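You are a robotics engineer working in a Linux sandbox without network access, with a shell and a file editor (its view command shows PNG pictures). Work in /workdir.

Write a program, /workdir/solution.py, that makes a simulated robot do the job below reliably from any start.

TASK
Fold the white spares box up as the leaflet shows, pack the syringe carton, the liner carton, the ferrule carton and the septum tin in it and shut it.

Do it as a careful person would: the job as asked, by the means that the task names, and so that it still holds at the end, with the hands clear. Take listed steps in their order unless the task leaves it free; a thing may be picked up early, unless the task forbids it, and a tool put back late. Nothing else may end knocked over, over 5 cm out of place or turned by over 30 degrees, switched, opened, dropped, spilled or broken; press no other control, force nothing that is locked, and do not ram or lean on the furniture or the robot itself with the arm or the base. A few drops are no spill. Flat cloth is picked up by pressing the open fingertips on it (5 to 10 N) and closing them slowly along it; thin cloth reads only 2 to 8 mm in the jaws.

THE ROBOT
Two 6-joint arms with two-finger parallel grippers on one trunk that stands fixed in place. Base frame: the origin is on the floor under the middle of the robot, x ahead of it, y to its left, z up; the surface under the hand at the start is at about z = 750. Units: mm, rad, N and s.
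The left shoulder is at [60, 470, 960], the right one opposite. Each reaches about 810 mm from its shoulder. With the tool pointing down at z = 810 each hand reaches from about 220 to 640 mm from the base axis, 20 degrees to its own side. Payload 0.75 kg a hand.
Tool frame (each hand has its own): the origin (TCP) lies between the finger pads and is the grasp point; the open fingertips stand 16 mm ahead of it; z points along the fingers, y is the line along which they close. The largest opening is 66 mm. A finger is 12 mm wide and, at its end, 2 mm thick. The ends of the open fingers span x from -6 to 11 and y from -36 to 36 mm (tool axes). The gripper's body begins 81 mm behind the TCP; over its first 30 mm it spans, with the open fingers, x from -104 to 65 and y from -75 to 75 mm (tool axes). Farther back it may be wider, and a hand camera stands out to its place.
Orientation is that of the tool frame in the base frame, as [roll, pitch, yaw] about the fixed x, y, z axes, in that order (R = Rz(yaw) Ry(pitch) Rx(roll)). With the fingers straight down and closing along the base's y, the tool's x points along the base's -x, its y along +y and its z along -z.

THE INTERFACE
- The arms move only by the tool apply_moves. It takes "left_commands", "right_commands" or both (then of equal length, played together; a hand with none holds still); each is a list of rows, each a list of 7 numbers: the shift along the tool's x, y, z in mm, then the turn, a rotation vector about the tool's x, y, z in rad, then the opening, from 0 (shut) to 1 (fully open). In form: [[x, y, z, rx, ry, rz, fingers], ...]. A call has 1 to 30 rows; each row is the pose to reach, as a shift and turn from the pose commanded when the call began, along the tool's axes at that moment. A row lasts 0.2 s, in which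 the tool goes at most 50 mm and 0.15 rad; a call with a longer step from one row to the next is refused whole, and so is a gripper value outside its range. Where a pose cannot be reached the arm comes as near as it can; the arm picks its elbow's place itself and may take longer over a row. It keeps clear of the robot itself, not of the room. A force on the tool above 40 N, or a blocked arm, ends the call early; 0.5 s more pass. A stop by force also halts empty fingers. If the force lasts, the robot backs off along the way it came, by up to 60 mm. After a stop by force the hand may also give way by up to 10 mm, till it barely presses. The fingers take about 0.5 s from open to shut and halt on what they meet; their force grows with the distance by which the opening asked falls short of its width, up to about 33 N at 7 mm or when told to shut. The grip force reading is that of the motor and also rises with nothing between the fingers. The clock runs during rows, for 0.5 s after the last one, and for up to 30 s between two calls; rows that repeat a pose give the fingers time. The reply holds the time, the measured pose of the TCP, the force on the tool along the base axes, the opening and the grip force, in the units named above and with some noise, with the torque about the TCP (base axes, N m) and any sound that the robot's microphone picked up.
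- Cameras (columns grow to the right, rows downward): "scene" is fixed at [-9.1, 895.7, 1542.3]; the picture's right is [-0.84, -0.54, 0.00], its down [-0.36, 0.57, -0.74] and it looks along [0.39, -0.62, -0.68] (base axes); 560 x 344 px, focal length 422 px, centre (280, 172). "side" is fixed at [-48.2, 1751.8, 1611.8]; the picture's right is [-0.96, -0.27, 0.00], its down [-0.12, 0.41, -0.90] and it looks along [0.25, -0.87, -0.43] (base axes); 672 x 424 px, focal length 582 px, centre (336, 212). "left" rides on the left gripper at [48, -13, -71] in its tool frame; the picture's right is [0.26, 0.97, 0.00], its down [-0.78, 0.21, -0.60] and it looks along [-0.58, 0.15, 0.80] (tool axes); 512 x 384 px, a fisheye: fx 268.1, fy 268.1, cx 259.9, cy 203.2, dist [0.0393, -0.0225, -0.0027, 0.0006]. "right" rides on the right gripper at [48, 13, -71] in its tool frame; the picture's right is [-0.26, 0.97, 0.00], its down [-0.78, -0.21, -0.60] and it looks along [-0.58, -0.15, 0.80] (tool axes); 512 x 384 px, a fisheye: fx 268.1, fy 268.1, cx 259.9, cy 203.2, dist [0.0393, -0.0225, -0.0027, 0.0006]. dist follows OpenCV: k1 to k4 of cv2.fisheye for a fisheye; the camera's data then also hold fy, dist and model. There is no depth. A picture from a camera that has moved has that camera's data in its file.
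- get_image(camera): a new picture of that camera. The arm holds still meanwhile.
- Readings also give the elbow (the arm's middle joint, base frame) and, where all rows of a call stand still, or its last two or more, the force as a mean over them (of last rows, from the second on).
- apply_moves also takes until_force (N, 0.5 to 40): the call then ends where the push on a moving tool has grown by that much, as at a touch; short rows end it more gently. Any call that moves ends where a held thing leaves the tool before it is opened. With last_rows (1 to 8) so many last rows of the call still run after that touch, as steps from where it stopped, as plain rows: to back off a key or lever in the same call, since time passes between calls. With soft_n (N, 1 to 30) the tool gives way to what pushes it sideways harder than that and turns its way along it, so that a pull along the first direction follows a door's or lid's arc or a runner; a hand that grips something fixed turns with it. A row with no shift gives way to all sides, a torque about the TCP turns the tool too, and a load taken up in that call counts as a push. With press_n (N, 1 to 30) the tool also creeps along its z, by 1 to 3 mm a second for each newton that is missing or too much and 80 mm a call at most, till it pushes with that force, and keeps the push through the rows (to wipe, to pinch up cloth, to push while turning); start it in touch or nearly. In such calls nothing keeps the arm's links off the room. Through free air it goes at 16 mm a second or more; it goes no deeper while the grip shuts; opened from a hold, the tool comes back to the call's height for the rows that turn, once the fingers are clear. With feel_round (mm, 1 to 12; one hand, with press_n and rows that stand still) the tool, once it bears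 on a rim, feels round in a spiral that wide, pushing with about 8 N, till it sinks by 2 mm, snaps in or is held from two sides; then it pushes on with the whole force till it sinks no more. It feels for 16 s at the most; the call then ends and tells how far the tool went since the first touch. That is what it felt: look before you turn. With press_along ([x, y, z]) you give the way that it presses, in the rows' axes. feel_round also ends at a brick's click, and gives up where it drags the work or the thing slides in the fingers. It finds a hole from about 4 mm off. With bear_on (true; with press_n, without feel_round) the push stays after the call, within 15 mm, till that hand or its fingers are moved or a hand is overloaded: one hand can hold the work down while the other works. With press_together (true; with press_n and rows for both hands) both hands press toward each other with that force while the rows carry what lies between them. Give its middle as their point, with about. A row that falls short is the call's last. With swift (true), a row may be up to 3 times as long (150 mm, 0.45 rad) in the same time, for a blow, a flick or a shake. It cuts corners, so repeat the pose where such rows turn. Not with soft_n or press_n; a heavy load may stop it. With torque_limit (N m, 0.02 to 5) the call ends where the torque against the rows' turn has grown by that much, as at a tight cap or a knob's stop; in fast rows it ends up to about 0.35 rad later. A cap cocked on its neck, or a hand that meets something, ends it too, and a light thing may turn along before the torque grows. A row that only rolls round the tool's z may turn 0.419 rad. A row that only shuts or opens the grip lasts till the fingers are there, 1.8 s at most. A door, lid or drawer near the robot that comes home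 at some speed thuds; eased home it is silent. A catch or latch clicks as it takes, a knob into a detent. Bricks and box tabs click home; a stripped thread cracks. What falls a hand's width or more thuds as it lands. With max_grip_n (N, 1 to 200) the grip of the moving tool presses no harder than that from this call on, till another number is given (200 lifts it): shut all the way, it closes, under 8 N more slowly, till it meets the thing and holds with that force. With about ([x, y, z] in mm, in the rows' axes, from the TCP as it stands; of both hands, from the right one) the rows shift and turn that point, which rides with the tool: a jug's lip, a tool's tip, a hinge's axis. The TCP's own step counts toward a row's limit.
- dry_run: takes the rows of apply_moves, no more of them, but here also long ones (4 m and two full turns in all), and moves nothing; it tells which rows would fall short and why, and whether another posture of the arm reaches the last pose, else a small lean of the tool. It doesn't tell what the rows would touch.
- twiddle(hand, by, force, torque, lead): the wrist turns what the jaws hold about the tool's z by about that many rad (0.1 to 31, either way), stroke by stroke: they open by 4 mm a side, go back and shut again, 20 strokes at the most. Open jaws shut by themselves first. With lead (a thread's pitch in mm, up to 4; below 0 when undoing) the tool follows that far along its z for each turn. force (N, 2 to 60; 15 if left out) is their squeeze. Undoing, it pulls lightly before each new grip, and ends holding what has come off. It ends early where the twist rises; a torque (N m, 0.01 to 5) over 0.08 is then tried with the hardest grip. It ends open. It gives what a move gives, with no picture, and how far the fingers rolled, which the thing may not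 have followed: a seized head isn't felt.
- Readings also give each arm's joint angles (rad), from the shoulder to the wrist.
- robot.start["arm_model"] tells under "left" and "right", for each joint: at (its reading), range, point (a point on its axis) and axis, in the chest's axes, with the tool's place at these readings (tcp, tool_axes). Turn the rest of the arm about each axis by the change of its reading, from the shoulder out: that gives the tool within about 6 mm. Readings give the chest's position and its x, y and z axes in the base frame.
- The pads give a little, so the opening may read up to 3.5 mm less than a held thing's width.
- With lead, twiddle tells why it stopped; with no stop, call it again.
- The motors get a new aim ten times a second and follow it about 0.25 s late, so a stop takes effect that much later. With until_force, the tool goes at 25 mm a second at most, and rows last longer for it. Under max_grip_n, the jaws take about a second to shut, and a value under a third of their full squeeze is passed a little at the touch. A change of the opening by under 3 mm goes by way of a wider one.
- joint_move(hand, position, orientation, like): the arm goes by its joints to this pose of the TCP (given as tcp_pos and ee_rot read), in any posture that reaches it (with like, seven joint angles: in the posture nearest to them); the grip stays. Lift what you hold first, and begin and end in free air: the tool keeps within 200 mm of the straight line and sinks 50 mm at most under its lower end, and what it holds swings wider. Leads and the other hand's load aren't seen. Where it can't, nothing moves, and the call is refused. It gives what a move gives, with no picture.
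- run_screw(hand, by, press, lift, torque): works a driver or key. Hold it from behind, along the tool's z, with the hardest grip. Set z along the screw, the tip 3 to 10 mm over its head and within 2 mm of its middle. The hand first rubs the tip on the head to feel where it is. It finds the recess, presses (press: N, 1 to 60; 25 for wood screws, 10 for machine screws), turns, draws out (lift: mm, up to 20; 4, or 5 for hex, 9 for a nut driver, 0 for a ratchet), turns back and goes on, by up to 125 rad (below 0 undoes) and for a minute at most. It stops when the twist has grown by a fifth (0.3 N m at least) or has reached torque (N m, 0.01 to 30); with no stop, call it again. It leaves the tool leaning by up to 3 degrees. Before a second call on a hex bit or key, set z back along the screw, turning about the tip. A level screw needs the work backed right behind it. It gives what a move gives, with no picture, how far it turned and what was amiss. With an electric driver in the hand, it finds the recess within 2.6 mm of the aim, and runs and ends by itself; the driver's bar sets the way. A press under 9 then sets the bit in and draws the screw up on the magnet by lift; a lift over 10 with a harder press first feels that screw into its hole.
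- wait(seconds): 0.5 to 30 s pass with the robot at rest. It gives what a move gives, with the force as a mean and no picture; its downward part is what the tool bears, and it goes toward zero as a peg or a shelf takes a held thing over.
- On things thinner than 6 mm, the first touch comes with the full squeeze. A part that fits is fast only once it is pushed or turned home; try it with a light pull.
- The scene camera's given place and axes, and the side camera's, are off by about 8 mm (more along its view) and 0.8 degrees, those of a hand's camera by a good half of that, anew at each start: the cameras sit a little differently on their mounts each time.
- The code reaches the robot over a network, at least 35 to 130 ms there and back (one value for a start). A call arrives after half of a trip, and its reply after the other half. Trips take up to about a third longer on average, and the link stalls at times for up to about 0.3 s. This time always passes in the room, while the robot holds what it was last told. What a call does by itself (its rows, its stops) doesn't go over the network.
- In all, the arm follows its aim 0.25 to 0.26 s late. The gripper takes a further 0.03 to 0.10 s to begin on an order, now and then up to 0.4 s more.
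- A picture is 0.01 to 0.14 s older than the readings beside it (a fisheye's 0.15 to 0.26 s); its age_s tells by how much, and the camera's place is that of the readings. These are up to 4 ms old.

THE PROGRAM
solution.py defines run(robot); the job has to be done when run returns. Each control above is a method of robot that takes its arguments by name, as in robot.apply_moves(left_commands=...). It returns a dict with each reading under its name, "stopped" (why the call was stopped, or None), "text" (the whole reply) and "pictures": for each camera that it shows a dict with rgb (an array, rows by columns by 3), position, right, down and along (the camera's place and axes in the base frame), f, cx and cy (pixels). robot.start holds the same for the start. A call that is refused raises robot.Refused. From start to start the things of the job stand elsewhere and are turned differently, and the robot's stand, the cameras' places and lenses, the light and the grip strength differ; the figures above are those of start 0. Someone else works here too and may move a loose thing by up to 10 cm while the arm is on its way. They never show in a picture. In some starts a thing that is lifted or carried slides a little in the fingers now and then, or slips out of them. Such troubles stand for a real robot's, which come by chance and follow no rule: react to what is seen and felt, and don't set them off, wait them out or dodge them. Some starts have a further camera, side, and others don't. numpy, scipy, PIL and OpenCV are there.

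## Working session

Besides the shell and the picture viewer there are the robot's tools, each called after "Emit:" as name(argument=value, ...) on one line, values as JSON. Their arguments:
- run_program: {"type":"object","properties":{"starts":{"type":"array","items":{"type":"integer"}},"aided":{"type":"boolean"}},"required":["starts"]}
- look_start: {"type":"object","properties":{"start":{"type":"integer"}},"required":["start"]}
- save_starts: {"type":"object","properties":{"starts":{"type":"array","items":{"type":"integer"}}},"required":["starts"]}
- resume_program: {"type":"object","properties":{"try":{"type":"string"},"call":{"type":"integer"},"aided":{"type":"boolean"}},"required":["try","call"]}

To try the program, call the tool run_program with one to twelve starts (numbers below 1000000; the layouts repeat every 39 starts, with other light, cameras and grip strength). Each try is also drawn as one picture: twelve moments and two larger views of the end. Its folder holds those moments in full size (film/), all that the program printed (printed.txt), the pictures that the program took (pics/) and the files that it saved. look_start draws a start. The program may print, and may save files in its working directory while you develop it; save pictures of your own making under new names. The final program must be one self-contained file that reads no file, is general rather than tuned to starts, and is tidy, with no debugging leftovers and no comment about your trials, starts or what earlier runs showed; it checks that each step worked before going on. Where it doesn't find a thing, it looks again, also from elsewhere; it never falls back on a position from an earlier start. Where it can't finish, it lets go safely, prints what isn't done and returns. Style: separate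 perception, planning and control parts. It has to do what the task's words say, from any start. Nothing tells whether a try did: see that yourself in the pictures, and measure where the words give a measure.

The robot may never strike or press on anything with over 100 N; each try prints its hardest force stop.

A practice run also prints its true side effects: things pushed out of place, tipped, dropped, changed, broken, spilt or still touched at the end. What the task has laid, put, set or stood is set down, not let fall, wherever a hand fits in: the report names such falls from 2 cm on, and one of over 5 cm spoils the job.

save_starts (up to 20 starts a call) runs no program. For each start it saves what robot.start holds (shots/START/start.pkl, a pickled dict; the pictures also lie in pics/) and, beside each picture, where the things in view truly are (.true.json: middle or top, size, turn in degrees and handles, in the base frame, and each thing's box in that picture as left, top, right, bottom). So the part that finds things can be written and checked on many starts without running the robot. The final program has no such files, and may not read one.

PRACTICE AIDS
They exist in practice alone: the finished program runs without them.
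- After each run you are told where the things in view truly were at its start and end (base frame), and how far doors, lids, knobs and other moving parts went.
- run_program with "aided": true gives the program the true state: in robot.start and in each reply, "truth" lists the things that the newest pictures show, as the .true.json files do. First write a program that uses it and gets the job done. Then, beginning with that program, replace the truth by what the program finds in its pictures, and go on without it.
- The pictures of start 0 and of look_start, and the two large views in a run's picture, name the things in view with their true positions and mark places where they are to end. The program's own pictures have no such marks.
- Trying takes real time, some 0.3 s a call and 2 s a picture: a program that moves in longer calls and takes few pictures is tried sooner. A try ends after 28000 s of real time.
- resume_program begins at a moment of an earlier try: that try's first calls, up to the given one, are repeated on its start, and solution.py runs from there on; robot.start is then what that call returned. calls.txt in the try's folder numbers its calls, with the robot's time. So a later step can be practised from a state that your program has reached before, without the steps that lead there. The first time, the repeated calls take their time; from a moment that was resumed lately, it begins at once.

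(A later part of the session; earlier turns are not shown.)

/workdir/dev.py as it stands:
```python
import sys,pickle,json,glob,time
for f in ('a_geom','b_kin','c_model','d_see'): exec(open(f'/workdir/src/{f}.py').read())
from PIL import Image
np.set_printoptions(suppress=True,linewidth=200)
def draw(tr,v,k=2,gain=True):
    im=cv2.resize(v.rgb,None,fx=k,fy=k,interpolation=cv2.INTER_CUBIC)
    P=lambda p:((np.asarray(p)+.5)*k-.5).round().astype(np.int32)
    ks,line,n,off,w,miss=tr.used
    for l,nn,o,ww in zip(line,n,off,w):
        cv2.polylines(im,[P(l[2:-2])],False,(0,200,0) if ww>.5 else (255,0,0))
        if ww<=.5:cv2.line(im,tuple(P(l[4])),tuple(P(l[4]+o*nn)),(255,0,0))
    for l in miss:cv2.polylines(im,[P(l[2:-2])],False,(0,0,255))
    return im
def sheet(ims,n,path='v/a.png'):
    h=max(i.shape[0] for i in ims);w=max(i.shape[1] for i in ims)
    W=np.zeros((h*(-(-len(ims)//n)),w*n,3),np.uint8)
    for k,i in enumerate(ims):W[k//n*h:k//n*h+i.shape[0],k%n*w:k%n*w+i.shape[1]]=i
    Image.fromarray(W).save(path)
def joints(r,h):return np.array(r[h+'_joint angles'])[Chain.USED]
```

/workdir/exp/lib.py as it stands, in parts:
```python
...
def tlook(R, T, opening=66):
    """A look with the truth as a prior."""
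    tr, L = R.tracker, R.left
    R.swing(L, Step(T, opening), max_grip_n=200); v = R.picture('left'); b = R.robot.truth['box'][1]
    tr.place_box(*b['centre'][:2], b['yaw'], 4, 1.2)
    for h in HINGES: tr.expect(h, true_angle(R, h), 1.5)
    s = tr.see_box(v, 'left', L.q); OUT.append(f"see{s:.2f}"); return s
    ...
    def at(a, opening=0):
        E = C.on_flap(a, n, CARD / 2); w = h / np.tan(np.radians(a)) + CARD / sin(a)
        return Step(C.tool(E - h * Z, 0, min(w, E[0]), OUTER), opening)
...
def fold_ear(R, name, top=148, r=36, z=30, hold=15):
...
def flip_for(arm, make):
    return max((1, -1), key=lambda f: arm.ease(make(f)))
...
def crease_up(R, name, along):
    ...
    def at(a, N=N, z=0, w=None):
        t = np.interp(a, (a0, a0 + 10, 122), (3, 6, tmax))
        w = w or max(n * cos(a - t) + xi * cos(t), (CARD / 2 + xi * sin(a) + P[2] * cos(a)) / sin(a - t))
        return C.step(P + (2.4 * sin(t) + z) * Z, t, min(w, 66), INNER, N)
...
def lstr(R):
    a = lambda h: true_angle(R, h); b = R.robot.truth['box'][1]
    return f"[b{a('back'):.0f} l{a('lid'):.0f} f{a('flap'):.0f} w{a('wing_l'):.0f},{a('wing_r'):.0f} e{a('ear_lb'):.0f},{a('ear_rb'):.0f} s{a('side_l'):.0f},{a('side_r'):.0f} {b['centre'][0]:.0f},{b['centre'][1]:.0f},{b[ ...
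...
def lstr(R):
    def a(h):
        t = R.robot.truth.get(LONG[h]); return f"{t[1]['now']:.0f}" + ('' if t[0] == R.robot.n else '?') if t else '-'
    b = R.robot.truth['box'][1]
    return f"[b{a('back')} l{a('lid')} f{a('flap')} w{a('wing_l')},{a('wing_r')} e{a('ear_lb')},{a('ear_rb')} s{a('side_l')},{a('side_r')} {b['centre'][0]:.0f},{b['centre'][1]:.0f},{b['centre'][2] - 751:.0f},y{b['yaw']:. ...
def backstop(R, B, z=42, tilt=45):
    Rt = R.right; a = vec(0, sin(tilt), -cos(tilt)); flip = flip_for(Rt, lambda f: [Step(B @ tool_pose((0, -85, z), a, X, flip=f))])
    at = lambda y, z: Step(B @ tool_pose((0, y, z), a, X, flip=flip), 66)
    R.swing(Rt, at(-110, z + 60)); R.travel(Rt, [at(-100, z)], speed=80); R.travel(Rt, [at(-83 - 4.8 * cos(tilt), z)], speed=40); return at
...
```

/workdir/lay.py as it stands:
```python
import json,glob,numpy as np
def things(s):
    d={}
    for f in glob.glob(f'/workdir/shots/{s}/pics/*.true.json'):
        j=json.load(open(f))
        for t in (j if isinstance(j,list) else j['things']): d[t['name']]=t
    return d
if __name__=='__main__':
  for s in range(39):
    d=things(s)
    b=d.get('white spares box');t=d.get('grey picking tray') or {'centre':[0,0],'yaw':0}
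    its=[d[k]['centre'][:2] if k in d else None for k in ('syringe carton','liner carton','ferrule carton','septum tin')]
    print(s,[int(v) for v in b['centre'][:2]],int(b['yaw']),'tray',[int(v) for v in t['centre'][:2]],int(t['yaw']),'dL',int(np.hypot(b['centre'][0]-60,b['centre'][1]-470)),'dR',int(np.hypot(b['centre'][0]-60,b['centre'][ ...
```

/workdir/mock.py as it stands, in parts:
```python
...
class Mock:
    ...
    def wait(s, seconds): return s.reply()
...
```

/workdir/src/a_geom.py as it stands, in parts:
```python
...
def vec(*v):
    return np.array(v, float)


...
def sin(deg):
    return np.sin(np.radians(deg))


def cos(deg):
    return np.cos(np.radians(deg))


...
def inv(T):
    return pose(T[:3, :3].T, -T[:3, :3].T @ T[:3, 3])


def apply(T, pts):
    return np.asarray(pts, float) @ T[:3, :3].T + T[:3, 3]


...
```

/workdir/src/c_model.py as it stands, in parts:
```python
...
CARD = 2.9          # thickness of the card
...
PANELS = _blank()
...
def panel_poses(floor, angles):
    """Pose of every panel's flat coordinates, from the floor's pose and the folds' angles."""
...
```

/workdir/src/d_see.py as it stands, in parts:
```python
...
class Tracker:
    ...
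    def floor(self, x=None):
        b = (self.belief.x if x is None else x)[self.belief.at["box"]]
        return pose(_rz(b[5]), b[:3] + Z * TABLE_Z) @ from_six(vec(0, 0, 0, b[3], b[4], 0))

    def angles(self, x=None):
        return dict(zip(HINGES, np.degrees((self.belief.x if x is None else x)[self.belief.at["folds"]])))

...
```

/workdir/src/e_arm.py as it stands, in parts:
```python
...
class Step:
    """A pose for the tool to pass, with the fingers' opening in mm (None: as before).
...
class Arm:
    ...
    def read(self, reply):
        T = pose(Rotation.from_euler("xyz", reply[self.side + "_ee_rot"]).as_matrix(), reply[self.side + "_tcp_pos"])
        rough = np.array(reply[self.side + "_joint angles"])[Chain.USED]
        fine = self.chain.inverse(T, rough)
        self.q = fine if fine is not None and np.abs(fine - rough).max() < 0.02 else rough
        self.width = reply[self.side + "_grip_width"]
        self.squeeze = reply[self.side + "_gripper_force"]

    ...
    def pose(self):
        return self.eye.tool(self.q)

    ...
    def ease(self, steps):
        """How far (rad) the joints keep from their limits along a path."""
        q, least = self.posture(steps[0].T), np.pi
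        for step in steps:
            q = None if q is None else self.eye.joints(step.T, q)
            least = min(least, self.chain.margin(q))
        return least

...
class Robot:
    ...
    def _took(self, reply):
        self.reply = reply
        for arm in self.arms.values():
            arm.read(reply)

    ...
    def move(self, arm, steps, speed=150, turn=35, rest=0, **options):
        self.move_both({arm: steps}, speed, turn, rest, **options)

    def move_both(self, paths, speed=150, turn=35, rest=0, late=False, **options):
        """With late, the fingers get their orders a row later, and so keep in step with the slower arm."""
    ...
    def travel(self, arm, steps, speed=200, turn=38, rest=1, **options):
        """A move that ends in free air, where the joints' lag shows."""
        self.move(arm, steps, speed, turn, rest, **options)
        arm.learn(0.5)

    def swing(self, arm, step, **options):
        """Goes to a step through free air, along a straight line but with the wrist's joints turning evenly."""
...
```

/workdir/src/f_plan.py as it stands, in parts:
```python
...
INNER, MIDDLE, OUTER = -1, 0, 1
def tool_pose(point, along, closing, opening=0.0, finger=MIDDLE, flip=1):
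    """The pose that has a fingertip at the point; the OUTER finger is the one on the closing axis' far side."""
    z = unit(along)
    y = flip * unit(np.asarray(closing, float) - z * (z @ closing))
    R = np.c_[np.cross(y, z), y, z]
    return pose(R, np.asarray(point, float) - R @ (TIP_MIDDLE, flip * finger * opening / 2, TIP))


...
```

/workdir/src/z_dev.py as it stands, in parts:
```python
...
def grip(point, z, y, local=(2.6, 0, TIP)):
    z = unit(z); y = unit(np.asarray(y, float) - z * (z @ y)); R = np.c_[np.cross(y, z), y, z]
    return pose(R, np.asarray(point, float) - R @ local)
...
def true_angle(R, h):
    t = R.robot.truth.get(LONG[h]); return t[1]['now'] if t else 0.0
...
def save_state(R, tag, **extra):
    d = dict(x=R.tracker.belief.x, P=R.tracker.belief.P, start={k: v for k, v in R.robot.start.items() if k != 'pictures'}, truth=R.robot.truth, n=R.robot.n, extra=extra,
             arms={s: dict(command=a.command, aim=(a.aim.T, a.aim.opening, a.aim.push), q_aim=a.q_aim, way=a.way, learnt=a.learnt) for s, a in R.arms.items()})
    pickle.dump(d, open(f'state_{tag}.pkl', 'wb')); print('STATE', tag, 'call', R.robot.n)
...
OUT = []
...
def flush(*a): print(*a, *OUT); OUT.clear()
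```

```bash
cd /workdir; cat $(ls -d runs/* | tail -1)/more.txt | tail -18
```

```text
ear_lb -1 -> 94.8 [414, 218, 751] y-7  see0.94 w1.8 104:104 132:132 160:160
ear_rb -1 -> 95.4 [415, 218, 751] y-7  see0.89 w1.7 109:108 134:134 160:161
back see0.93 flip -1 ease 0.49 w2.1 46[b33 l10 f128 w93,96? e95,95? s90,90? 415,220,5,y-7 F-9] 91[b88 l6 f128 w93,96? e95,95? s90,90? 415,218,1,y-7 F2] [b38? l-1 f102 w93,96? e95,95? s90,90 415,217,0,y-7 F-8]
STATE back call 654
shut see0.93 flip -1 ease 0.49 [b35? l-2 f100 w93,96 e95?,95? s90,90 412,218,0,y-7 F-2] (60, 110)[b58 l2 f100 w93,96 e95?,95? s90?,90 412,218,0,y-8 F-7] (85, 65)[b82 l4 f100? w93,96 e95,95 s90?,90? 412,218,0,y-8 F4] 
100,58[b91 l21 f100? w93,96 e95,95 s90?,90? 412,218,0,y-8 F8] 
86,58[b91 l36 f100? w93,96 e95,95 s90?,90? 413,218,2,y-8 F-5] 
85,48[b91 l53 f100 w93?,96 e95,95 s90?,90? 413,217,0,y-8 F-6] 
85,38[b91 l66 f100 w93?,96 e95,95 s90?,90? 413,217,0,y-8 F-5] 
85,31[b91 l75 f100 w93?,96 e95,95 s90?,90? 413,217,0,y-8 F-5] 
85,25[b91 l82 f100 w93?,96 e95,95 s90?,90? 413,217,0,y-8 F-6] 
84,20[b91 l88 f100 w93?,96 e95,95 s90?,90? 413,217,0,y-8 F-5] 
82,17[b91 l90 f100 w93?,96 e95,95 s90?,90? 413,217,0,y-8 F3] N6[b91 l92 f100 w93?,96 e95,95 s90?,90? 413,217,0,y-8 F8] 
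83,25[b91 l84 f100 w93?,96 e95,95 s90?,90? 413,217,0,y-8 F5] 
83,35[b90 l72 f100 w93?,96 e95,95 s90?,90? 413,217,0,y-8 F4] 
90,35[b86 l76 f100 w93?,96 e92,92 s90?,90? 412,217,0,y-8 F1] 
105,35[b85 l72 f100 w93?,96 e90,90 s90?,90? 414,221,0,y-8 F-1] [b85? l56 f100 w93,96 e90?,90? s90,90 412,217,0,y-8 F-9]
STATE shut call 679
```

```bash
cd /workdir; grep -l state_locked exp/*.py; cat $(grep -l state_locked exp/*.py | tail -1); cat runs/068_start0/more.txt | cut -c1-420; python3 - <<'EOF'
import pickle,numpy as np
st=pickle.load(open('shots/0/start.pkl','rb')); print(np.array(st['arm_model']['left']['range']).round(2).tolist())
EOF
```

```text
exp/e40.py
exp/e42.py
RESUME = '/workdir/runs/064_start0/state_locked.pkl'
def experiment(R):
    tr, L, Rt = R.tracker, R.left, R.right
    for name, along in (('wing_r', 18), ('wing_l', -18), ('flap', 0)):
        C, r = crease_up(R, name, along); overfold(R, name, C, r); flush(name)
        save_state(R, name)
wing_r 1 R0 [t-1.0 d2.4 gap3.7 F23 2/10 > 8/0 F22] R8 [t-1.9 d2.3 gap3.5 F23 9/13 > 18/0 F17] R18 [t-1.9 d2.6 gap1.9 F21 20/10 > 19/0 F16] R19 [t-1.9 d2.2 gap3.4 F22 20/13 > 21/0 F16] R21
wing_r fork -1 -18 33 met[35d w24.4 g34 i14,10.5 o39,10.6 F18] f[54d w11.9 g33 i24 F5] f[73d w4.9 g33 i22 F2] f[89d w1.7 g33 i2 F-6]
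wing_r 127[126d w1.6 g33 i-19,26.3 o-18,27.2 F4] pin[110d w43.3 g0 i-50,4.8 o-15,29.7 F10] [400, 240, 751] y5 t0  151[128d w30.6 g1 i-50,4.7 o-23,19.9 F12] 174[163d w24.5 g5 i-54,5.6 o-29,8.5 F15] held[163d w24.5 g5 i-54 F16] rest[97d w48.6 g0 i-48 F-6] [399, 240, 752] y5 t0 
STATE wing_r call 519
wing_l -1 R1 [t-2.8 d2.9 gap5.7 F21 2/6 > 10/0 F16] R10 [t-3.2 d2.9 gap5.5 F20 10/5 > 48/0 F19] R20
wing_l fork 1 0 34 met[30d w24.4 g32 i7,8.6 o32,8.2 F15] f[43d w14.7 g32 i11 F5] f[63d w6.9 g33 i11 F-3] f[89d w1.8 g33 i1 F2]
wing_l 128[128d w1.7 g33 i-21,23.6 o-19,24.7 F6] pin[81d w41.9 g0 i-48,1.8 o-15,27.1 F16] [413, 228, 752] y-4 t0 151[97d w29.5 g0 i-52,1.3 o-27,16.5 F18] 174[88d w20.9 g0 i-51,0.9 o-31,3.7 F22] held[88d w21.6 g0 i-52 F21] rest[64d w49.3 g0 i-50 F-8] [414, 227, 752] y-5 t0
STATE wing_l call 556
flap 1 R1 [t-1.9 d2.8 gap4.0 F23 1/13 > 15/0 F16] R15 [t-2.3 d2.8 gap2.7 F22 15/17 > 22/0 F16] R22
flap fork 1 0 32 met[29d w25.0 g33 i11,7.7 o36,7.7 F17] f[44d w14.1 g33 i15 F2] f[59d w8.9 g33 i12 F-1] f[88d w2.0 g33 i-2 F-7]
flap 126[126d w1.7 g33 i-22,24.9 o-20,25.9 F7] pin[114d w44.1 g0 i-48,1.7 o-12,26.7 F15] [414, 222, 752] y-5 t0 150[138d w30.5 g0 i-47,1.3 o-21,16.5 F16] 174[172d w22.3 g0 i-47,1.0 o-25,3.7 F16] held[172d w22.6 g0 i-48 F14] rest[102d w48.6 g0 i-50 F-9] [414, 222, 751] y-5 t0
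STATE flap call 601
[[-3.05, 3.05], [-1.82, 1.22], [0.0, 0.0], [0.03, 3.11], [-3.05, 3.05], [-1.83, 2.2], [-3.05, 3.05]]
```

View /workdir/runs/074_start0/film.png

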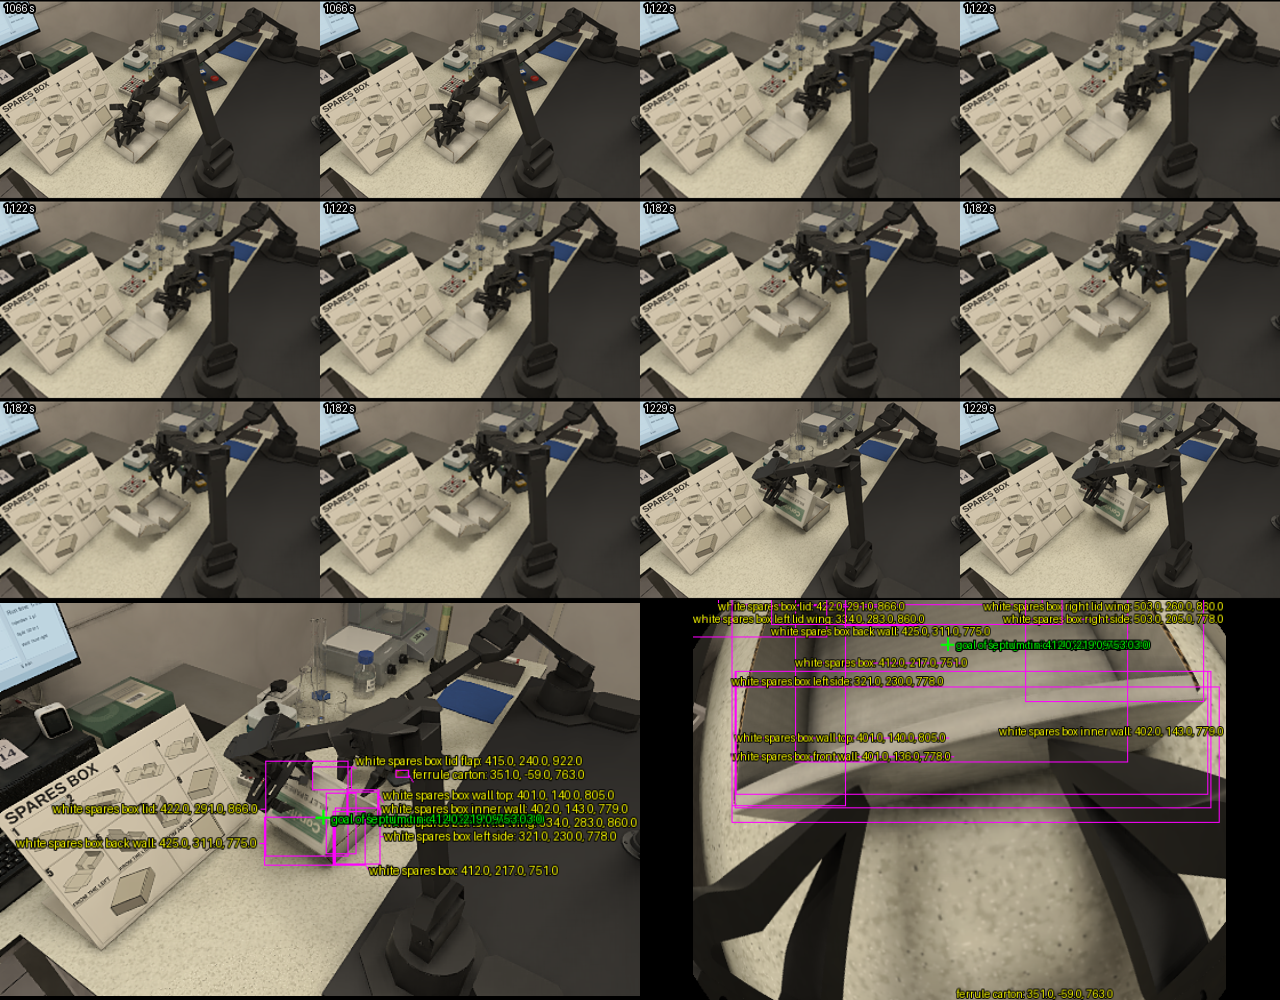

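```bash
cd /workdir; cat >> exp/lib.py <<'EOF'
def lift_back(R, C, r):
    L = R.left; B = R.tracker.floor(); P = lambda b, l, f: panel_poses(B, {'back': b, 'lid': l, 'flap': f})['flap']
    hold = inv(P(0, 0, 90)) @ L.aim.T; at = lambda *a, w=0: Step(P(*a) @ hold, w)
    def path(*keys): return [at(*(np.array(a) + t * (np.array(b) - a))) for a, b in zip(keys, keys[1:]) for t in np.linspace(0, 1, 6)[1:]]
    keys = ((0, 0, 90), (5, 18, 67), (45, 30, 20), (88, 35, 0))
    for k in range(3): R.move(L, path(*keys[k:k + 2]), speed=80, turn=20, rest=1); OUT.append(f"{keys[k + 1]}" + lstr(R))
    R._took(R.robot.wait(seconds=4)); R.move(L, path(keys[-1], (44, 16, 20)), speed=80, turn=25, rest=1); OUT.append(lstr(R))
    R.move(L, [Step(L.aim.T, 30)], rest=2); R.move(L, [Step(L.aim.T @ pose(None, -60 * Z), 30)], rest=2); OUT.append(lstr(R)); flush('back')
def wing_at(R, name, a, flip, lean, r=38, Yg=256):
    T = panel_poses(R.tracker.floor(), {**R.tracker.angles(), name: a})[name]; s = np.sign(PANELS[name].hinge[0])
    return tool_pose(apply(T, (s * (87.5 + r), Yg, CARD / 2)), T[:3, :3] @ vec(-s * sin(lean), -cos(lean), 0), T[:3, 2], flip=flip)
def roll_wing(R, name, lean, top=162):
    L = R.left; a0 = true_angle(R, name); tlook(R, R.tracker.floor() @ grip((0, 230, 260), (0, -.4, -1), Y))
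    flip = flip_for(L, lambda f: [Step(wing_at(R, name, a, f, lean)) for a in np.linspace(a0, top, 9)]); at = lambda a, back=0: wing_at(R, name, a, flip, lean) @ pose(None, -back * Z)
    OUT.append(f"flip {flip} ease {L.ease([Step(at(a)) for a in np.linspace(a0, top, 9)]):.2f}")
    tlook(R, at(a0, 90), 40); R.travel(L, [Step(at(a0, 30), 30), Step(at(a0), 30)], speed=80); R.move(L, [Step(at(a0), 0)], rest=2); OUT.append(f"w{L.width}"); a = a0
    for b in (70, 120, 140, 152, top):
        R.move(L, [Step(at(x), 0) for x in np.linspace(a, b, 7)[1:]], rest=1); a = b; OUT.append(f"\n{b} w{L.width}" + lstr(R))
    R._took(R.robot.wait(seconds=5))
    R.move(L, [Step(at(a), 0) for a in np.linspace(top, 92, 8)[1:]]); R.move(L, [Step(at(92), 22)], rest=2); R.move(L, [Step(at(92, 70), 22)], rest=1); OUT.append(lstr(R)); flush(name, lean)
EOF
cat > exp/e45.py <<'EOF'
RESUME = '/workdir/runs/064_start0/state_locked.pkl'
def experiment(R):
    tr, L, Rt = R.tracker, R.left, R.right
    assert true_angle(R, 'inner') > 90
    for e in ('ear_lb', 'ear_rb'): fold_ear(R, e, 160, 39, 37, 5)
    C, r = crease_up(R, 'flap', 0); lift_back(R, C, r); save_state(R, 'back')
    roll_wing(R, 'wing_l', 20); roll_wing(R, 'wing_r', 35); save_state(R, 'wings')
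EOF
./mk e45; python3 mock.py 0 2>&1 | tail -3; grep -o "flip.\{14\}" /tmp/mock_start0/more.txt; cat runs/064_start0/more.txt | tail -4 | cut -c1-250
```

```text
ok
    n = max(1, int(np.ceil(seconds / 0.2 - 1e-6)))
               ~~~^^^^^^^^^^^^^^^^^^^^^^^^^^^^^^^
ValueError: cannot convert float NaN to integer
flap see0.97 N22 F16 m0.5 t-2.0 R[16d w44.2 g0 i-10 F6] H[16d w0.0 g3 i7 F4]
flap fork 37 see0.96 met[24d w22.5 g33 i13,8.0 o36,7.9 F15] f[45d w10.5 g33 i25 F-3] f[68d w5.0 g33 i22 F-4] f[88d w1.9 g33 i1 F-6]
flap 120[43d w31.8 g0 i-48 F5] 165[43d w31.8 g0 i-66 F4] flat[43d w31.8 g0 i-68,3.6 o-36,3.8 F5] [423, 188, 752] y-3 t0 held[43d w31.8 g0 i-68 F4] rest[43d w31.8 g0 i-17 F-8]
STATE flap call 568
```

Emit:
resume_program(try="064_start0", call=439, aided=true)

```text
start 0: the program ran to its end; ended at 968 s after 84 calls; force stops 0; side effects: spares roll is still touched; picture: runs/075_start0/film.png
truly, at the start (base frame, mm): white spares box middle [412.0, 257.0, 751.0], turned 0.0 degrees; syringe carton middle [466.0, -183.0, 764.0], turned -121.0 degrees; white spares box inside top [412.0, 259.0, 753.0], turned 0.0 degrees; liner carton middle [404.0, -131.0, 763.0], turned -126.0 degrees; ferrule carton middle [351.0, -59.0, 763.0], turned -119.0 degrees; septum tin middle [304.0, -132.0, 764.0], turned -123.0 degrees; grey picking tray middle [392.0, -135.0, 756.0], turned -123.0 degrees; white spares box left side middle [294.0, 257.0, 751.0], turned to 0.0 degrees (shut 90.0, open 0.0); white spares box front wall middle [413.0, 149.0, 751.0], turned to -0.0 degrees (shut 90.0, open 0.0); white spares box left front ear middle [295.0, 149.0, 751.0], turned to -0.0 degrees (shut 90.0, open 0.0); white spares box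 wall top middle [413.0, 119.0, 751.0], turned to -0.0 degrees (shut 90.0, open 0.0); white spares box inner wall middle [413.0, 90.0, 751.0], turned to -0.0 degrees (shut 90.0, open 0.0); white spares box back wall middle [412.0, 366.0, 751.0], turned to -0.0 degrees (shut 90.0, open 0.0); white spares box left back ear middle [294.0, 364.0, 751.0], turned to 0.0 degrees (shut 90.0, open 0.0); headspace cap middle [605.0, -64.0, 821.0], turned -90.0 degrees; white spares box right side middle [530.0, 258.0, 751.0], turned to 0.0 degrees (shut 90.0, open 0.0)
truly, at the end (base frame, mm): white spares box middle [409.0, 232.0, 751.0], turned -1.0 degrees; syringe carton middle [466.0, -183.0, 764.0], turned -121.0 degrees; white spares box inside top [409.0, 233.0, 753.0], turned -1.0 degrees; liner carton middle [404.0, -131.0, 763.0], turned -126.0 degrees; ferrule carton middle [351.0, -59.0, 763.0], turned -119.0 degrees; septum tin middle [304.0, -132.0, 764.0], turned -123.0 degrees; white spares box left front ear middle [345.0, 154.0, 778.0], turned to 89.6 degrees (shut 90.0, open 0.0); white spares box wall top middle [407.0, 153.0, 805.0], turned to 82.4 degrees (shut 90.0, open 0.0); white spares box inner wall middle [407.0, 157.0, 779.0], turned to 96.8 degrees (shut 90.0, open 0.0); white spares box front wall middle [407.0, 150.0, 778.0], turned to 89.5 degrees (shut 90.0, open 0.0); white spares box left side middle [317.0, 233.0, 778.0], turned to 89.3 degrees (shut 90.0, open 0.0); white spares box lid flap middle [413.0, 461.0, 924.0], turned to -5.4 degrees (shut 90.0, open 0.0); white spares box left back ear middle [348.0, 309.0, 778.0], turned to 93.5 degrees (shut 90.0, open 0.0); white spares box right side middle [501.0, 230.0, 778.0], turned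 to 88.9 degrees (shut 90.0, open 0.0); white spares box back wall middle [411.0, 333.0, 769.0], turned to 41.0 degrees (shut 90.0, open 0.0); white spares box lid middle [412.0, 400.0, 847.0], turned to 11.6 degrees (shut 90.0, open 0.0)
truly, parts that move: white spares box left side turns from 90 (shut) to 0 (open) degrees: 0 at the start, 0 to 89.5 on the way, 89.3 at the end; white spares box front wall turns from 90 (shut) to 0 (open) degrees: -0 at the start, -0 to 90.5 on the way, 89.5 at the end; white spares box left front ear turns from 90 (shut) to 0 (open) degrees: -0 at the start, -0 to 90 on the way, 89.6 at the end; white spares box wall top turns from 90 (shut) to 0 (open) degrees: -0 at the start, -0 to 82.9 on the way, 82.4 at the end; white spares box inner wall turns from 90 (shut) to 0 (open) degrees: -0 at the start, -0 to 96.8 on the way, 96.8 at the end; white spares box back wall turns from 90 (shut) to 0 (open) degrees: -0 at the start, -0.5 to 41.2 on the way, 41 at the end; white spares box left back ear turns from 90 (shut) to 0 (open) degrees: 0 at the start, 0 to 158.7 on the way, 93.5 at the end; white spares box right side turns from 90 (shut) to 0 (open) degrees: 0 at the start, 0 to 89.2 on the way, 88.9 at the end
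```

```bash
cd /workdir; cat $(ls -d runs/* | tail -1)/more.txt | tail -24
```

```text
ear_lb -1 -> 93.9 [408, 240, 751] y0 t see0.95 w1.7 104:103 132:132 160:158
ear_rb -1 -> 93.6 [408, 239, 752] y0 t see0.84 w1.5 109:108 134:134 160:157
flap 1 R0 [t-1.9 d2.5 gap4.2 F24 0/22 > 12/0 F17] R12 [t-2.3 d2.6 gap3.7 F19 13/10 > 49/0 F11] R20
flap fork 1 0 34 met[26d w24.0 g33 i11,7.8 o35,7.6 F17] f[40d w14.6 g33 i15 F0] f[53d w9.4 g33 i13 F-6] f[87d w2.2 g33 i-2 F-6]
back (5, 18, 67)[b-0? l8 f70 w0,0 e94,94? s89,89? 408,234,3,y0 F-8] (45, 30, 20)[b-0? l14 f28 w0,0 e94,94? s89,89? 408,232,1,y-1 F-3] (88, 35, 0)[b-0? l30 f4 w0,0 e94,94? s89,89? 408,232,0,y-1 F-1] [b-0? l13 f22 w0,0 e94,94? s89,89? 408,233,2,y-1 F5] [b41 l13 f22 w0?,0? e94,94? s89,89 408,233,1,y-1 F-8]
STATE back call 506
wing_l 20 see1.00 flip -1 ease 0.41 see0.90 w1.6 
70 w1.7[b41? l14 f22 w68,0? e94,93? s89,89 408,232,1,y-1 F-4] 
120 w1.6[b41? l16 f18 w119,0? e94,93? s89,89 409,232,0,y-1 F-0] 
140 w1.7[b41? l14 f-1 w138,0? e94,93? s89,89 409,232,1,y-1 F-2] 
152 w1.7[b41? l14 f-16 w150,0? e94,93? s89,89 409,232,0,y-1 F-1] 
162 w2.8[b41? l12 f-21 w154,0? e94,93? s89,89 409,232,0,y-1 F0] [b41? l12 f-5 w92,0? e94,93? s89,89 409,232,1,y-1 F-9]
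TROUBLE the left arm cannot reach [598. 477. 952.] see1.00 flip 1 ease -0.06
```

```bash
cd /workdir; cat >> exp/lib.py <<'EOF'
def roll_wing(R, name, top=160):
    L = R.left; a0 = true_angle(R, name); tlook(R, R.tracker.floor() @ grip((0, 230, 260), (0, -.4, -1), Y))
    opts = [(min(L.ease([Step(wing_at(R, name, a, f, lean)) for a in np.linspace(a0, top, 9)]), .25) - abs(lean - 20) / 300, f, lean) for f in (1, -1) for lean in (0, 10, 20, 30)]
    _, flip, lean = max(opts); at = lambda a, back=0: wing_at(R, name, a, flip, lean) @ pose(None, -back * Z)
    OUT.append(f"flip {flip} lean {lean} {np.round(opts, 2)[:, 0]}")
    tlook(R, at(a0, 70), 40); R.travel(L, [Step(at(a0, 30), 30), Step(at(a0), 30)], speed=80); R.move(L, [Step(at(a0), 0)], rest=2); OUT.append(f"w{L.width}"); a = a0
    for b in (140, top):
        R.move(L, [Step(at(x), 0) for x in np.linspace(a, b, 12)[1:]], rest=1); a = b; OUT.append(f"{b} w{L.width}" + lstr(R))
    R._took(R.robot.wait(seconds=5))
    R.move(L, [Step(at(a), 0) for a in np.linspace(top, 92, 8)[1:]]); R.move(L, [Step(at(92), 22)], rest=2); R.move(L, [Step(at(92, 70), 22)], rest=1); OUT.append(lstr(R)); flush(name, lean)
def air_flap(R, top=100):
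    L = R.left; tr = R.tracker; tlook(R, tr.floor() @ grip((0, 260, 260), (0, -.5, -1), Y)); B = tr.floor(); A = tr.angles(); b0, l0, f0 = A['back'], A['lid'], A['flap']
    def tool(b, l, f, flip, back=0):
        T = panel_poses(B, {'back': b, 'lid': l, 'flap': f})['flap']; return tool_pose(apply(T, (0, 288 + 31 + back, CARD / 2)), -T[:3, 1], T[:3, 2], flip=flip)
    keys = lambda f: (b0 - 15 * np.clip((f - f0) / top, 0, 1), l0, f)
    flip = flip_for(L, lambda k: [Step(tool(*keys(f), k)) for f in np.linspace(f0, top, 8)]); at = lambda f, back=0: tool(*keys(f), flip, back)
    R.swing(L, Step(at(f0, 60), 30)); R.travel(L, [Step(at(f0), 30)], speed=80); R.move(L, [Step(at(f0), 0)], rest=2); OUT.append(f"flip {flip} w{L.width}")
    R.move(L, [Step(at(f), 0) for f in np.linspace(f0, top, 10)[1:]], rest=1); OUT.append(lstr(R)); R._took(R.robot.wait(seconds=3))
    R.move(L, [Step(tool(b0, l0, f, flip) if f < 60 else at(f), 0) for f in np.linspace(top, 55, 4)[1:]]); R.move(L, [Step(L.aim.T, 30)], rest=2); R.move(L, [Step(L.aim.T @ pose(None, -60 * Z), 30)], rest=1); OUT.append(lstr(R)); flush('flap')
def shut3(R, B, X0=0):
    L, Rt = R.left, R.right; b0 = true_angle(R, 'back') + .75 * true_angle(R, 'lid'); f0 = true_angle(R, 'flap')
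    def at(p, t, finger, N=0, flip=1): return Step(B @ tool_pose(vec(X0, *p), (0, -sin(t), -cos(t)), (0, -cos(t), sin(t)), 66, finger, flip), 66, N)
    def on_lid(e, u): return vec(81.5 + (53.5 + u) * cos(e) + 4 * sin(e), (53.5 + u) * sin(e) - 4 * cos(e))
    flip = flip_for(L, lambda f: [at(on_lid(b0, 140), 55, OUTER, flip=f), at((83, 35), 58, INNER, flip=f), at((83, 35), 18, INNER, flip=f)]); go = lambda *a: at(*a, flip=flip)
    R.swing(L, go(on_lid(b0, 175) + (40, 60), 55, OUTER)); R.travel(L, [go(on_lid(b0 - 10, 175), 55, OUTER), go(on_lid(b0 - 8, 135), 55, OUTER)], speed=80); OUT.append(lstr(R))
    R.move(L, [go(on_lid(*p), 58, OUTER) for p in ((60, 110), (72, 90), (85, 65))], speed=60, rest=1); OUT.append(lstr(R))
    for y, t in ((100, 58), (86, 58), (85, 48), (85, 39)):
        R.move(L, [go((y, 35), t, INNER)], speed=40, turn=15, rest=1); OUT.append(f"\n{y},{t}" + lstr(R))
    rflip = 1 if (inv(B) @ Rt.aim.T)[0, 1] > 0 else -1; tau = 50
    def rt(p, N=0, tau=tau): return Step(B @ tool_pose(vec(0, *p), (0, sin(tau), -cos(tau)), X, flip=rflip), 66, N)
    def on_flap(l, f, out=0, r=30):
        T = panel_poses(pose(), {'back': 90, 'lid': l, 'flap': f})['flap']; n = -T[:3, 2]
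        return (apply(T, (0, 288 + r, 0)) + n * (out + 4.8 * abs(n @ vec(0, cos(tau), sin(tau)))))[1:]
    R.move(Rt, [rt((-125, 55)), rt((-130, 100))], speed=80, rest=1); OUT.append('\noff' + lstr(R)); l0 = true_angle(R, 'lid')
    R.travel(Rt, [rt(on_flap(l0, f0, 8))], speed=60); OUT.append(lstr(R))
    for l, f in ((l0, 70), (l0, 88), (l0 + 2, 104), (72, 106), (76, 104)):
        R.move(Rt, [rt(on_flap(l, f))], speed=25, rest=1); OUT.append(f"\n{l:.0f},{f}" + lstr(R))
    R.move(L, [go((85, 35), 29, INNER)], speed=40, turn=15, rest=1); OUT.append(f"\nL29" + lstr(R))
    R.move(Rt, [rt(on_flap(76, 104, 25)), rt((-110, 110))], speed=40, rest=1); OUT.append('off' + lstr(R))
    for y, t in ((85, 24), (84, 20), (82, 17)):
        R.move(L, [go((y, 35), t, INNER)], speed=40, turn=15, rest=1); OUT.append(f"\n{y},{t}" + lstr(R))
    R.move(Rt, [rt((-50, 80), tau=35)], speed=60); R.move(Rt, [rt((-50, 55), 8, tau=35)], speed=25, rest=2); OUT.append('\npress' + lstr(R))
    R.move(L, [go((83, 35), 25, INNER), go((100, 40), 35, INNER), go((110, 140), 35, INNER)], speed=50, turn=20, rest=1); OUT.append('L off' + lstr(R))
    R.move(Rt, [rt((-50, 62), tau=35), rt((-80, 140), tau=35)], speed=40, rest=1); OUT.append('\nR off' + lstr(R)); R._took(R.robot.wait(seconds=25)); R.move(Rt, [Rt.aim]); OUT.append(lstr(R)); flush('shut')
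EOF
cat > exp/e46.py <<'EOF'
RESUME = '/workdir/runs/064_start0/state_locked.pkl'
def experiment(R):
    tr, L, Rt = R.tracker, R.left, R.right
    assert true_angle(R, 'inner') > 90
    for e in ('ear_lb', 'ear_rb'): fold_ear(R, e, 160, 39, 37, 5)
    C, r = crease_up(R, 'flap', 0); lift_back(R, C, r)
    roll_wing(R, 'wing_l'); roll_wing(R, 'wing_r'); air_flap(R); save_state(R, 'wings')
    tlook(R, tr.floor() @ grip((0, -20, 170), -Z, Y)); B = tr.floor()
    R.move(Rt, [Step(pose(None, 40 * Z) @ Rt.aim.T)], speed=60); backstop(R, B)
    shut3(R, B); save_state(R, 'shut')
EOF
cat > exp/m46.py <<'EOF'
RESUME = '/workdir/runs/075_start0/state_back.pkl'
def experiment(R):
    tr, L, Rt = R.tracker, R.left, R.right
    roll_wing(R, 'wing_l'); roll_wing(R, 'wing_r'); air_flap(R); save_state(R, 'wings')
    tlook(R, tr.floor() @ grip((0, -20, 170), -Z, Y)); B = tr.floor()
    R.move(Rt, [Step(pose(None, 40 * Z) @ Rt.aim.T)], speed=60); backstop(R, B)
    shut3(R, B); save_state(R, 'shut')
EOF
./mk m46; python3 mock.py 0 2>&1 | tail -3; grep -o "flip.\{70\}" /tmp/mock_start0/more.txt; ./mk e46
```

```text
ok
TROUBLE the right arm cannot reach [407. 180. 930.] see0.90 [b41 l13 f22 w0,0 e94,94 s89,89 408,233,1,y-1 F0] [b41 l13 f22 w0,0 e94,94 s89,89 408,233,1,y-1 F0] 
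TROUBLE the right arm cannot reach [407. 180. 930.] see0.90 [b41 l13 f22 w0,0 e94,94 s89,89 408,233,1,y-1 F0] [b41 l13 f22 w0,0 e94,94 s89,89 408,233,
mock end 88 s 43 calls
flip -1 lean 20 [-2.36 -2.45 -2.5  -2.6   0.18  0.22  0.25  0.22] see0.90 
flip 1 lean 10 [ 0.18  0.19  0.16  0.05 -0.27 -0.27 -0.28 -0.39] see0.90 w
flip -1 w2.0 [b41 l13 f22 w0,0 e94,94 s89,89 408,233,1,y-1 F0] [b41 l13 f2
ok
```

Emit:
resume_program(try="064_start0", call=439, aided=true)

```text
start 0: the program ran to its end; ended at 1063 s after 129 calls; force stops 0; side effects: spares lid is still touched; picture: runs/076_start0/film.png
truly, at the start (base frame, mm): white spares box middle [412.0, 257.0, 751.0], turned 0.0 degrees; syringe carton middle [466.0, -183.0, 764.0], turned -121.0 degrees; white spares box inside top [412.0, 259.0, 753.0], turned 0.0 degrees; liner carton middle [404.0, -131.0, 763.0], turned -126.0 degrees; ferrule carton middle [351.0, -59.0, 763.0], turned -119.0 degrees; septum tin middle [304.0, -132.0, 764.0], turned -123.0 degrees; grey picking tray middle [392.0, -135.0, 756.0], turned -123.0 degrees; white spares box left side middle [294.0, 257.0, 751.0], turned to 0.0 degrees (shut 90.0, open 0.0); white spares box front wall middle [413.0, 149.0, 751.0], turned to -0.0 degrees (shut 90.0, open 0.0); white spares box left front ear middle [295.0, 149.0, 751.0], turned to -0.0 degrees (shut 90.0, open 0.0); white spares box wall top middle [413.0, 119.0, 751.0], turned to -0.0 degrees (shut 90.0, open 0.0); white spares box inner wall middle [413.0, 90.0, 751.0], turned to -0.0 degrees (shut 90.0, open 0.0); white spares box back wall middle [412.0, 366.0, 751.0], turned to -0.0 degrees (shut 90.0, open 0.0); white spares box left back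 ear middle [294.0, 364.0, 751.0], turned to 0.0 degrees (shut 90.0, open 0.0); headspace cap middle [605.0, -64.0, 821.0], turned -90.0 degrees; white spares box right side middle [530.0, 258.0, 751.0], turned to 0.0 degrees (shut 90.0, open 0.0)
truly, at the end (base frame, mm): white spares box middle [406.0, 227.0, 751.0], turned -1.0 degrees; syringe carton middle [466.0, -183.0, 764.0], turned -121.0 degrees; white spares box inside top [406.0, 229.0, 753.0], turned -1.0 degrees; liner carton middle [404.0, -131.0, 763.0], turned -126.0 degrees; ferrule carton middle [351.0, -59.0, 763.0], turned -119.0 degrees; septum tin middle [304.0, -132.0, 764.0], turned -123.0 degrees; white spares box back wall middle [407.0, 308.0, 778.0], turned to 90.5 degrees (shut 90.0, open 0.0); white spares box lid middle [406.0, 232.0, 810.0], turned to 85.7 degrees (shut 90.0, open 0.0); white spares box right back ear middle [469.0, 305.0, 778.0], turned to 90.0 degrees (shut 90.0, open 0.0); white spares box lid flap middle [405.0, 138.0, 802.0], turned to 39.3 degrees (shut 90.0, open 0.0); white spares box wall top middle [405.0, 149.0, 805.0], turned to 81.5 degrees (shut 90.0, open 0.0); white spares box left back ear middle [344.0, 306.0, 778.0], turned to 90.1 degrees (shut 90.0, open 0.0); white spares box front wall middle [405.0, 145.0, 778.0], turned to 89.5 degrees (shut 90.0, open 0.0); white spares box inner wall middle [405.0, 152.0, 779.0], turned to 97.6 degrees (shut 90.0, open 0.0); white spares box right lid wing middle [493.0, 226.0, 789.0], turned to 90.0 degrees (shut 90.0, open 0.0); white spares box right side middle [498.0, 226.0, 778.0], turned to 89.0 degrees (shut 90.0, open 0.0)
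truly, parts that move: white spares box left side turns from 90 (shut) to 0 (open) degrees: 0 at the start, 0 to 89.5 on the way, 89.3 at the end; white spares box front wall turns from 90 (shut) to 0 (open) degrees: -0 at the start, -0 to 90.5 on the way, 89.5 at the end; white spares box left front ear turns from 90 (shut) to 0 (open) degrees: -0 at the start, -0 to 90.1 on the way, 89.7 at the end; white spares box wall top turns from 90 (shut) to 0 (open) degrees: -0 at the start, -0 to 82.9 on the way, 81.5 at the end; white spares box inner wall turns from 90 (shut) to 0 (open) degrees: -0 at the start, -0 to 97.6 on the way, 97.6 at the end; white spares box back wall turns from 90 (shut) to 0 (open) degrees: -0 at the start, -0.3 to 90.6 on the way, 90.5 at the end; white spares box left back ear turns from 90 (shut) to 0 (open) degrees: 0 at the start, 0 to 159.1 on the way, 90.1 at the end; white spares box right side turns from 90 (shut) to 0 (open) degrees: 0 at the start, 0 to 89.1 on the way, 89 at the end
```

```bash
cd /workdir; cat $(ls -d runs/* | tail -1)/more.txt | tail -28
```

```text
ear_lb -1 -> 94.1 [407, 241, 751] y0 t see0.96 w1.7 104:104 132:132 160:159
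ear_rb -1 -> 93.5 [408, 240, 752] y0 t see0.92 w1.6 109:108 134:134 160:157
flap 1 R0 [t-1.9 d2.4 gap4.2 F26 1/21 > 10/0 F12] R10 [t-1.4 d2.3 gap4.8 F26 11/16 > 22/0 F15] R22
flap fork 1 0 33 met[28d w25.5 g33 i9,7.3 o35,7.1 F19] f[42d w14.9 g33 i14 F3] f[56d w9.6 g33 i12 F-2] f[88d w2.1 g33 i-2 F-8]
back (5, 18, 67)[b-0? l8 f70 w0,0 e94,94? s89,89? 407,234,3,y0 F-9] (45, 30, 20)[b-0? l14 f27 w0,0 e94,94? s89,89? 407,233,0,y0 F-3] (88, 35, 0)[b-0? l30 f4 w0,0 e94,94? s89,89? 407,233,0,y0 F-1] [b-0? l12 f22 w0,0 e94,94? s89,89? 407,234,1,y0 F2] [b42 l12 f22 w0?,0? e94,94? s89,89 407,234,1,y0 F-9]
wing_l 20 see1.00 flip -1 lean 20 [-2.38 -2.46 -2.52 -2.62  0.18  0.22  0.25  0.22] see0.88 w1.6 140 w1.6[b42? l13 f-4 w140,0? e94,94? s89,89 408,233,1,y-1 F-1] 160 w2.5[b42? l11 f-20 w154,0? e94,94? s89,89 409,232,0,y-1 F-0] [b42? l13 f-6 w91,0? e94,94? s89,89 408,233,0,y0 F-9]
wing_r 10 see0.97 flip 1 lean 10 [ 0.18  0.19  0.16  0.05 -0.26 -0.25 -0.25 -0.36] see0.78 w1.9 140 w2.0[b42? l19 f-9 w91,137 e94,94? s89,89? 408,232,0,y0 F-0] 160 w2.3[b42? l14 f-23 w91,153 e94,94? s89,89? 408,232,0,y0 F1] [b42? l12 f-6 w91?,90 e94,94? s89,89 408,232,0,y-1 F-8]
flap see0.91 flip -1 w1.8 [b42? l14 f98 w91,90 e94,93? s89,89? 408,232,0,y0 F2] [b42? l13 f55 w91?,90 e94,93? s89,89 408,232,0,y0 F-9]
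STATE wings call 543
TROUBLE the right arm cannot reach [407. 158. 846.] see0.93 [b37? l10 f52 w91,90 e94?,93? s89,89 405,231,0,y0 F4] [b74 l20 f52? w91,90 e94,93 s89?,89? 405,231,0,y0 F5] 
100,58[b91 l25 f52? w91,90 e94,93 s89?,89? 405,231,0,y0 F6] 
86,58[b91 l39 f52? w91,90 e94,93 s89?,89? 404,231,3,y-1 F-2] 
85,48[b91 l52 f52 w91?,90 e94,93 s89?,89? 404,230,0,y-1 F-6] 
85,39[b91 l64 f52 w91?,90 e94,93 s89?,89? 404,230,0,y-1 F-6] 
off[b91 l62 f52 w91,90 e94,93 s89?,89? 404,227,0,y-1 F-5] [b91 l61 f52 w91,90 e94,93 s89?,89? 405,226,0,y-1 F-4] 
62,70[b90 l62 f66 w91?,90 e94,93 s89?,89? 405,228,0,y-1 F-6] 
62,88[b90 l64 f74 w91?,90 e94,93 s89?,89? 404,232,0,y0 F-5] 
64,104[b88 l68 f85 w91?,90 e94,93 s89?,89? 405,232,0,y0 F-5] 
72,106[b86 l77 f87 w91?,90 e90,89 s89?,89? 405,231,1,y-1 F-6] 
76,104[b86 l77 f88 w91?,90 e89,89 s89?,89? 406,232,1,y-1 F-6] 
L29[b90 l73 f94 w91?,90 e90,90 s89?,89? 405,233,0,y-1 F1] off[b90 l72 f55 w91,90 e90,90 s89?,89? 406,232,0,y-1 F-3] 
85,24[b90 l80 f55 w91?,90 e90,90 s89?,89 405,231,0,y-1 F-5] 
84,20[b90 l84 f54 w91?,90 e90,90 s89?,89 405,230,0,y-1 F1] 
82,17[b90 l86 f39 w91?,90 e90,90 s89?,89 406,227,0,y-1 F10]
```

```bash
cd /workdir; python3 - <<'EOF'
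s=open('exp/lib.py').read()
a=s.index("    for l, f in ((l0, 70), (l0, 88)"); b=s.index("    R.move(L, [go((83, 35), 25, INNER), go((100, 40)")
s=s[:a]+'''    for p in (on_flap(l0, 70), (-75, 86), (-62, 82)):
        R.move(Rt, [rt(p)], speed=25, rest=1); OUT.append(f"\\n{np.round(p)}" + lstr(R))
    for p, t in (((-61, 72), 33), ((-62, 63), 27)):
        R.move_both({Rt: [rt(p)], L: [go((84, 35), t, INNER)]}, speed=15, turn=10, rest=1); OUT.append(f"\\n{p} {t}" + lstr(R))
    R.move(Rt, [rt((-85, 68)), rt((-100, 100))], speed=40, rest=1); OUT.append('off' + lstr(R))
    for y, t in ((84, 20), (83, 17)):
        R.move(L, [go((y, 35), t, INNER)], speed=40, turn=15, rest=1); OUT.append(f"\\n{y},{t}" + lstr(R))
    R.move(Rt, [rt((-62, 80))], speed=60); R.move(Rt, [rt((-62, 57), 8)], speed=25, rest=2); OUT.append('\\npress' + lstr(R))
'''+s[b:].replace("[rt((-50, 62), tau=35), rt((-80, 140), tau=35)]","[rt((-62, 66)), rt((-100, 120))]")
open('exp/lib.py','w').write(s)
EOF
cat > exp/e47.py <<'EOF'
RESUME = '/workdir/runs/076_start0/state_wings.pkl'
def experiment(R):
    tr, L, Rt = R.tracker, R.left, R.right
    tlook(R, tr.floor() @ grip((0, -20, 170), -Z, Y)); B = tr.floor(); OUT.append(lstr(R))
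    R.move(Rt, [Step(pose(None, 40 * Z) @ Rt.aim.T)], speed=60); backstop(R, B)
    shut3(R, B); save_state(R, 'shut')
EOF
./mk e47; python3 an17.py >/dev/null 2>&1; ls v | head -50; cat an17.py | head -30
```

```text
ok
a.png
b.png
s0_left.png
s0_right.png
s0_scene.png
s0_side.png
scenes0.png
scenes1.png
import numpy as np,cv2
exec(open('lay.py').read().split('\nfor ')[0].split('\nif __name__')[0])
exec(open('dev.py').read())
tiles=[]
for s in range(39):
    th=things(s); th=list(th.values()) if isinstance(th,dict) else th
    im=np.full((250,165,3),255,np.uint8); P=lambda p:(np.array([(p[0]-100)/4,(700-p[1])/4])).round().astype(int)
    for t in th:
        if 'centre' not in t or 'size' not in t: continue
        c=t['centre']; a,b=t['size'][:2]; T=flat_pose(c[0],c[1],0,t.get('yaw',0))
        if t['name']=='white spares box':
            for p in PANELS.values(): cv2.polylines(im,[np.array([P(q) for q in apply(T,np.c_[p.outline,np.zeros(len(p.outline))])])],True,(200,100,0))
        else:
            col=(0,0,255) if 'tray' in t['name'] else (0,150,0) if any(k in t['name'] for k in('carton','tin')) else (0,0,0)
            cv2.polylines(im,[np.array([P(q) for q in apply(T,[(-a/2,-b/2,0),(a/2,-b/2,0),(a/2,b/2,0),(-a/2,b/2,0)])])],True,col)
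    cv2.circle(im,tuple(P((60,-470))),int(750/4),(180,180,180)); cv2.line(im,tuple(P((170,700))),tuple(P((170,-300))),(200,200,200))
    cv2.putText(im,str(s),(2,12),0,0.45,(0,0,0)); im[:,-1]=0; im[-1]=0; tiles.append(im)
tiles.append(tiles[0]*0)
cv2.imwrite('v/a.png',np.vstack([np.hstack(tiles[i:i+10]) for i in range(0,40,10)]))
```

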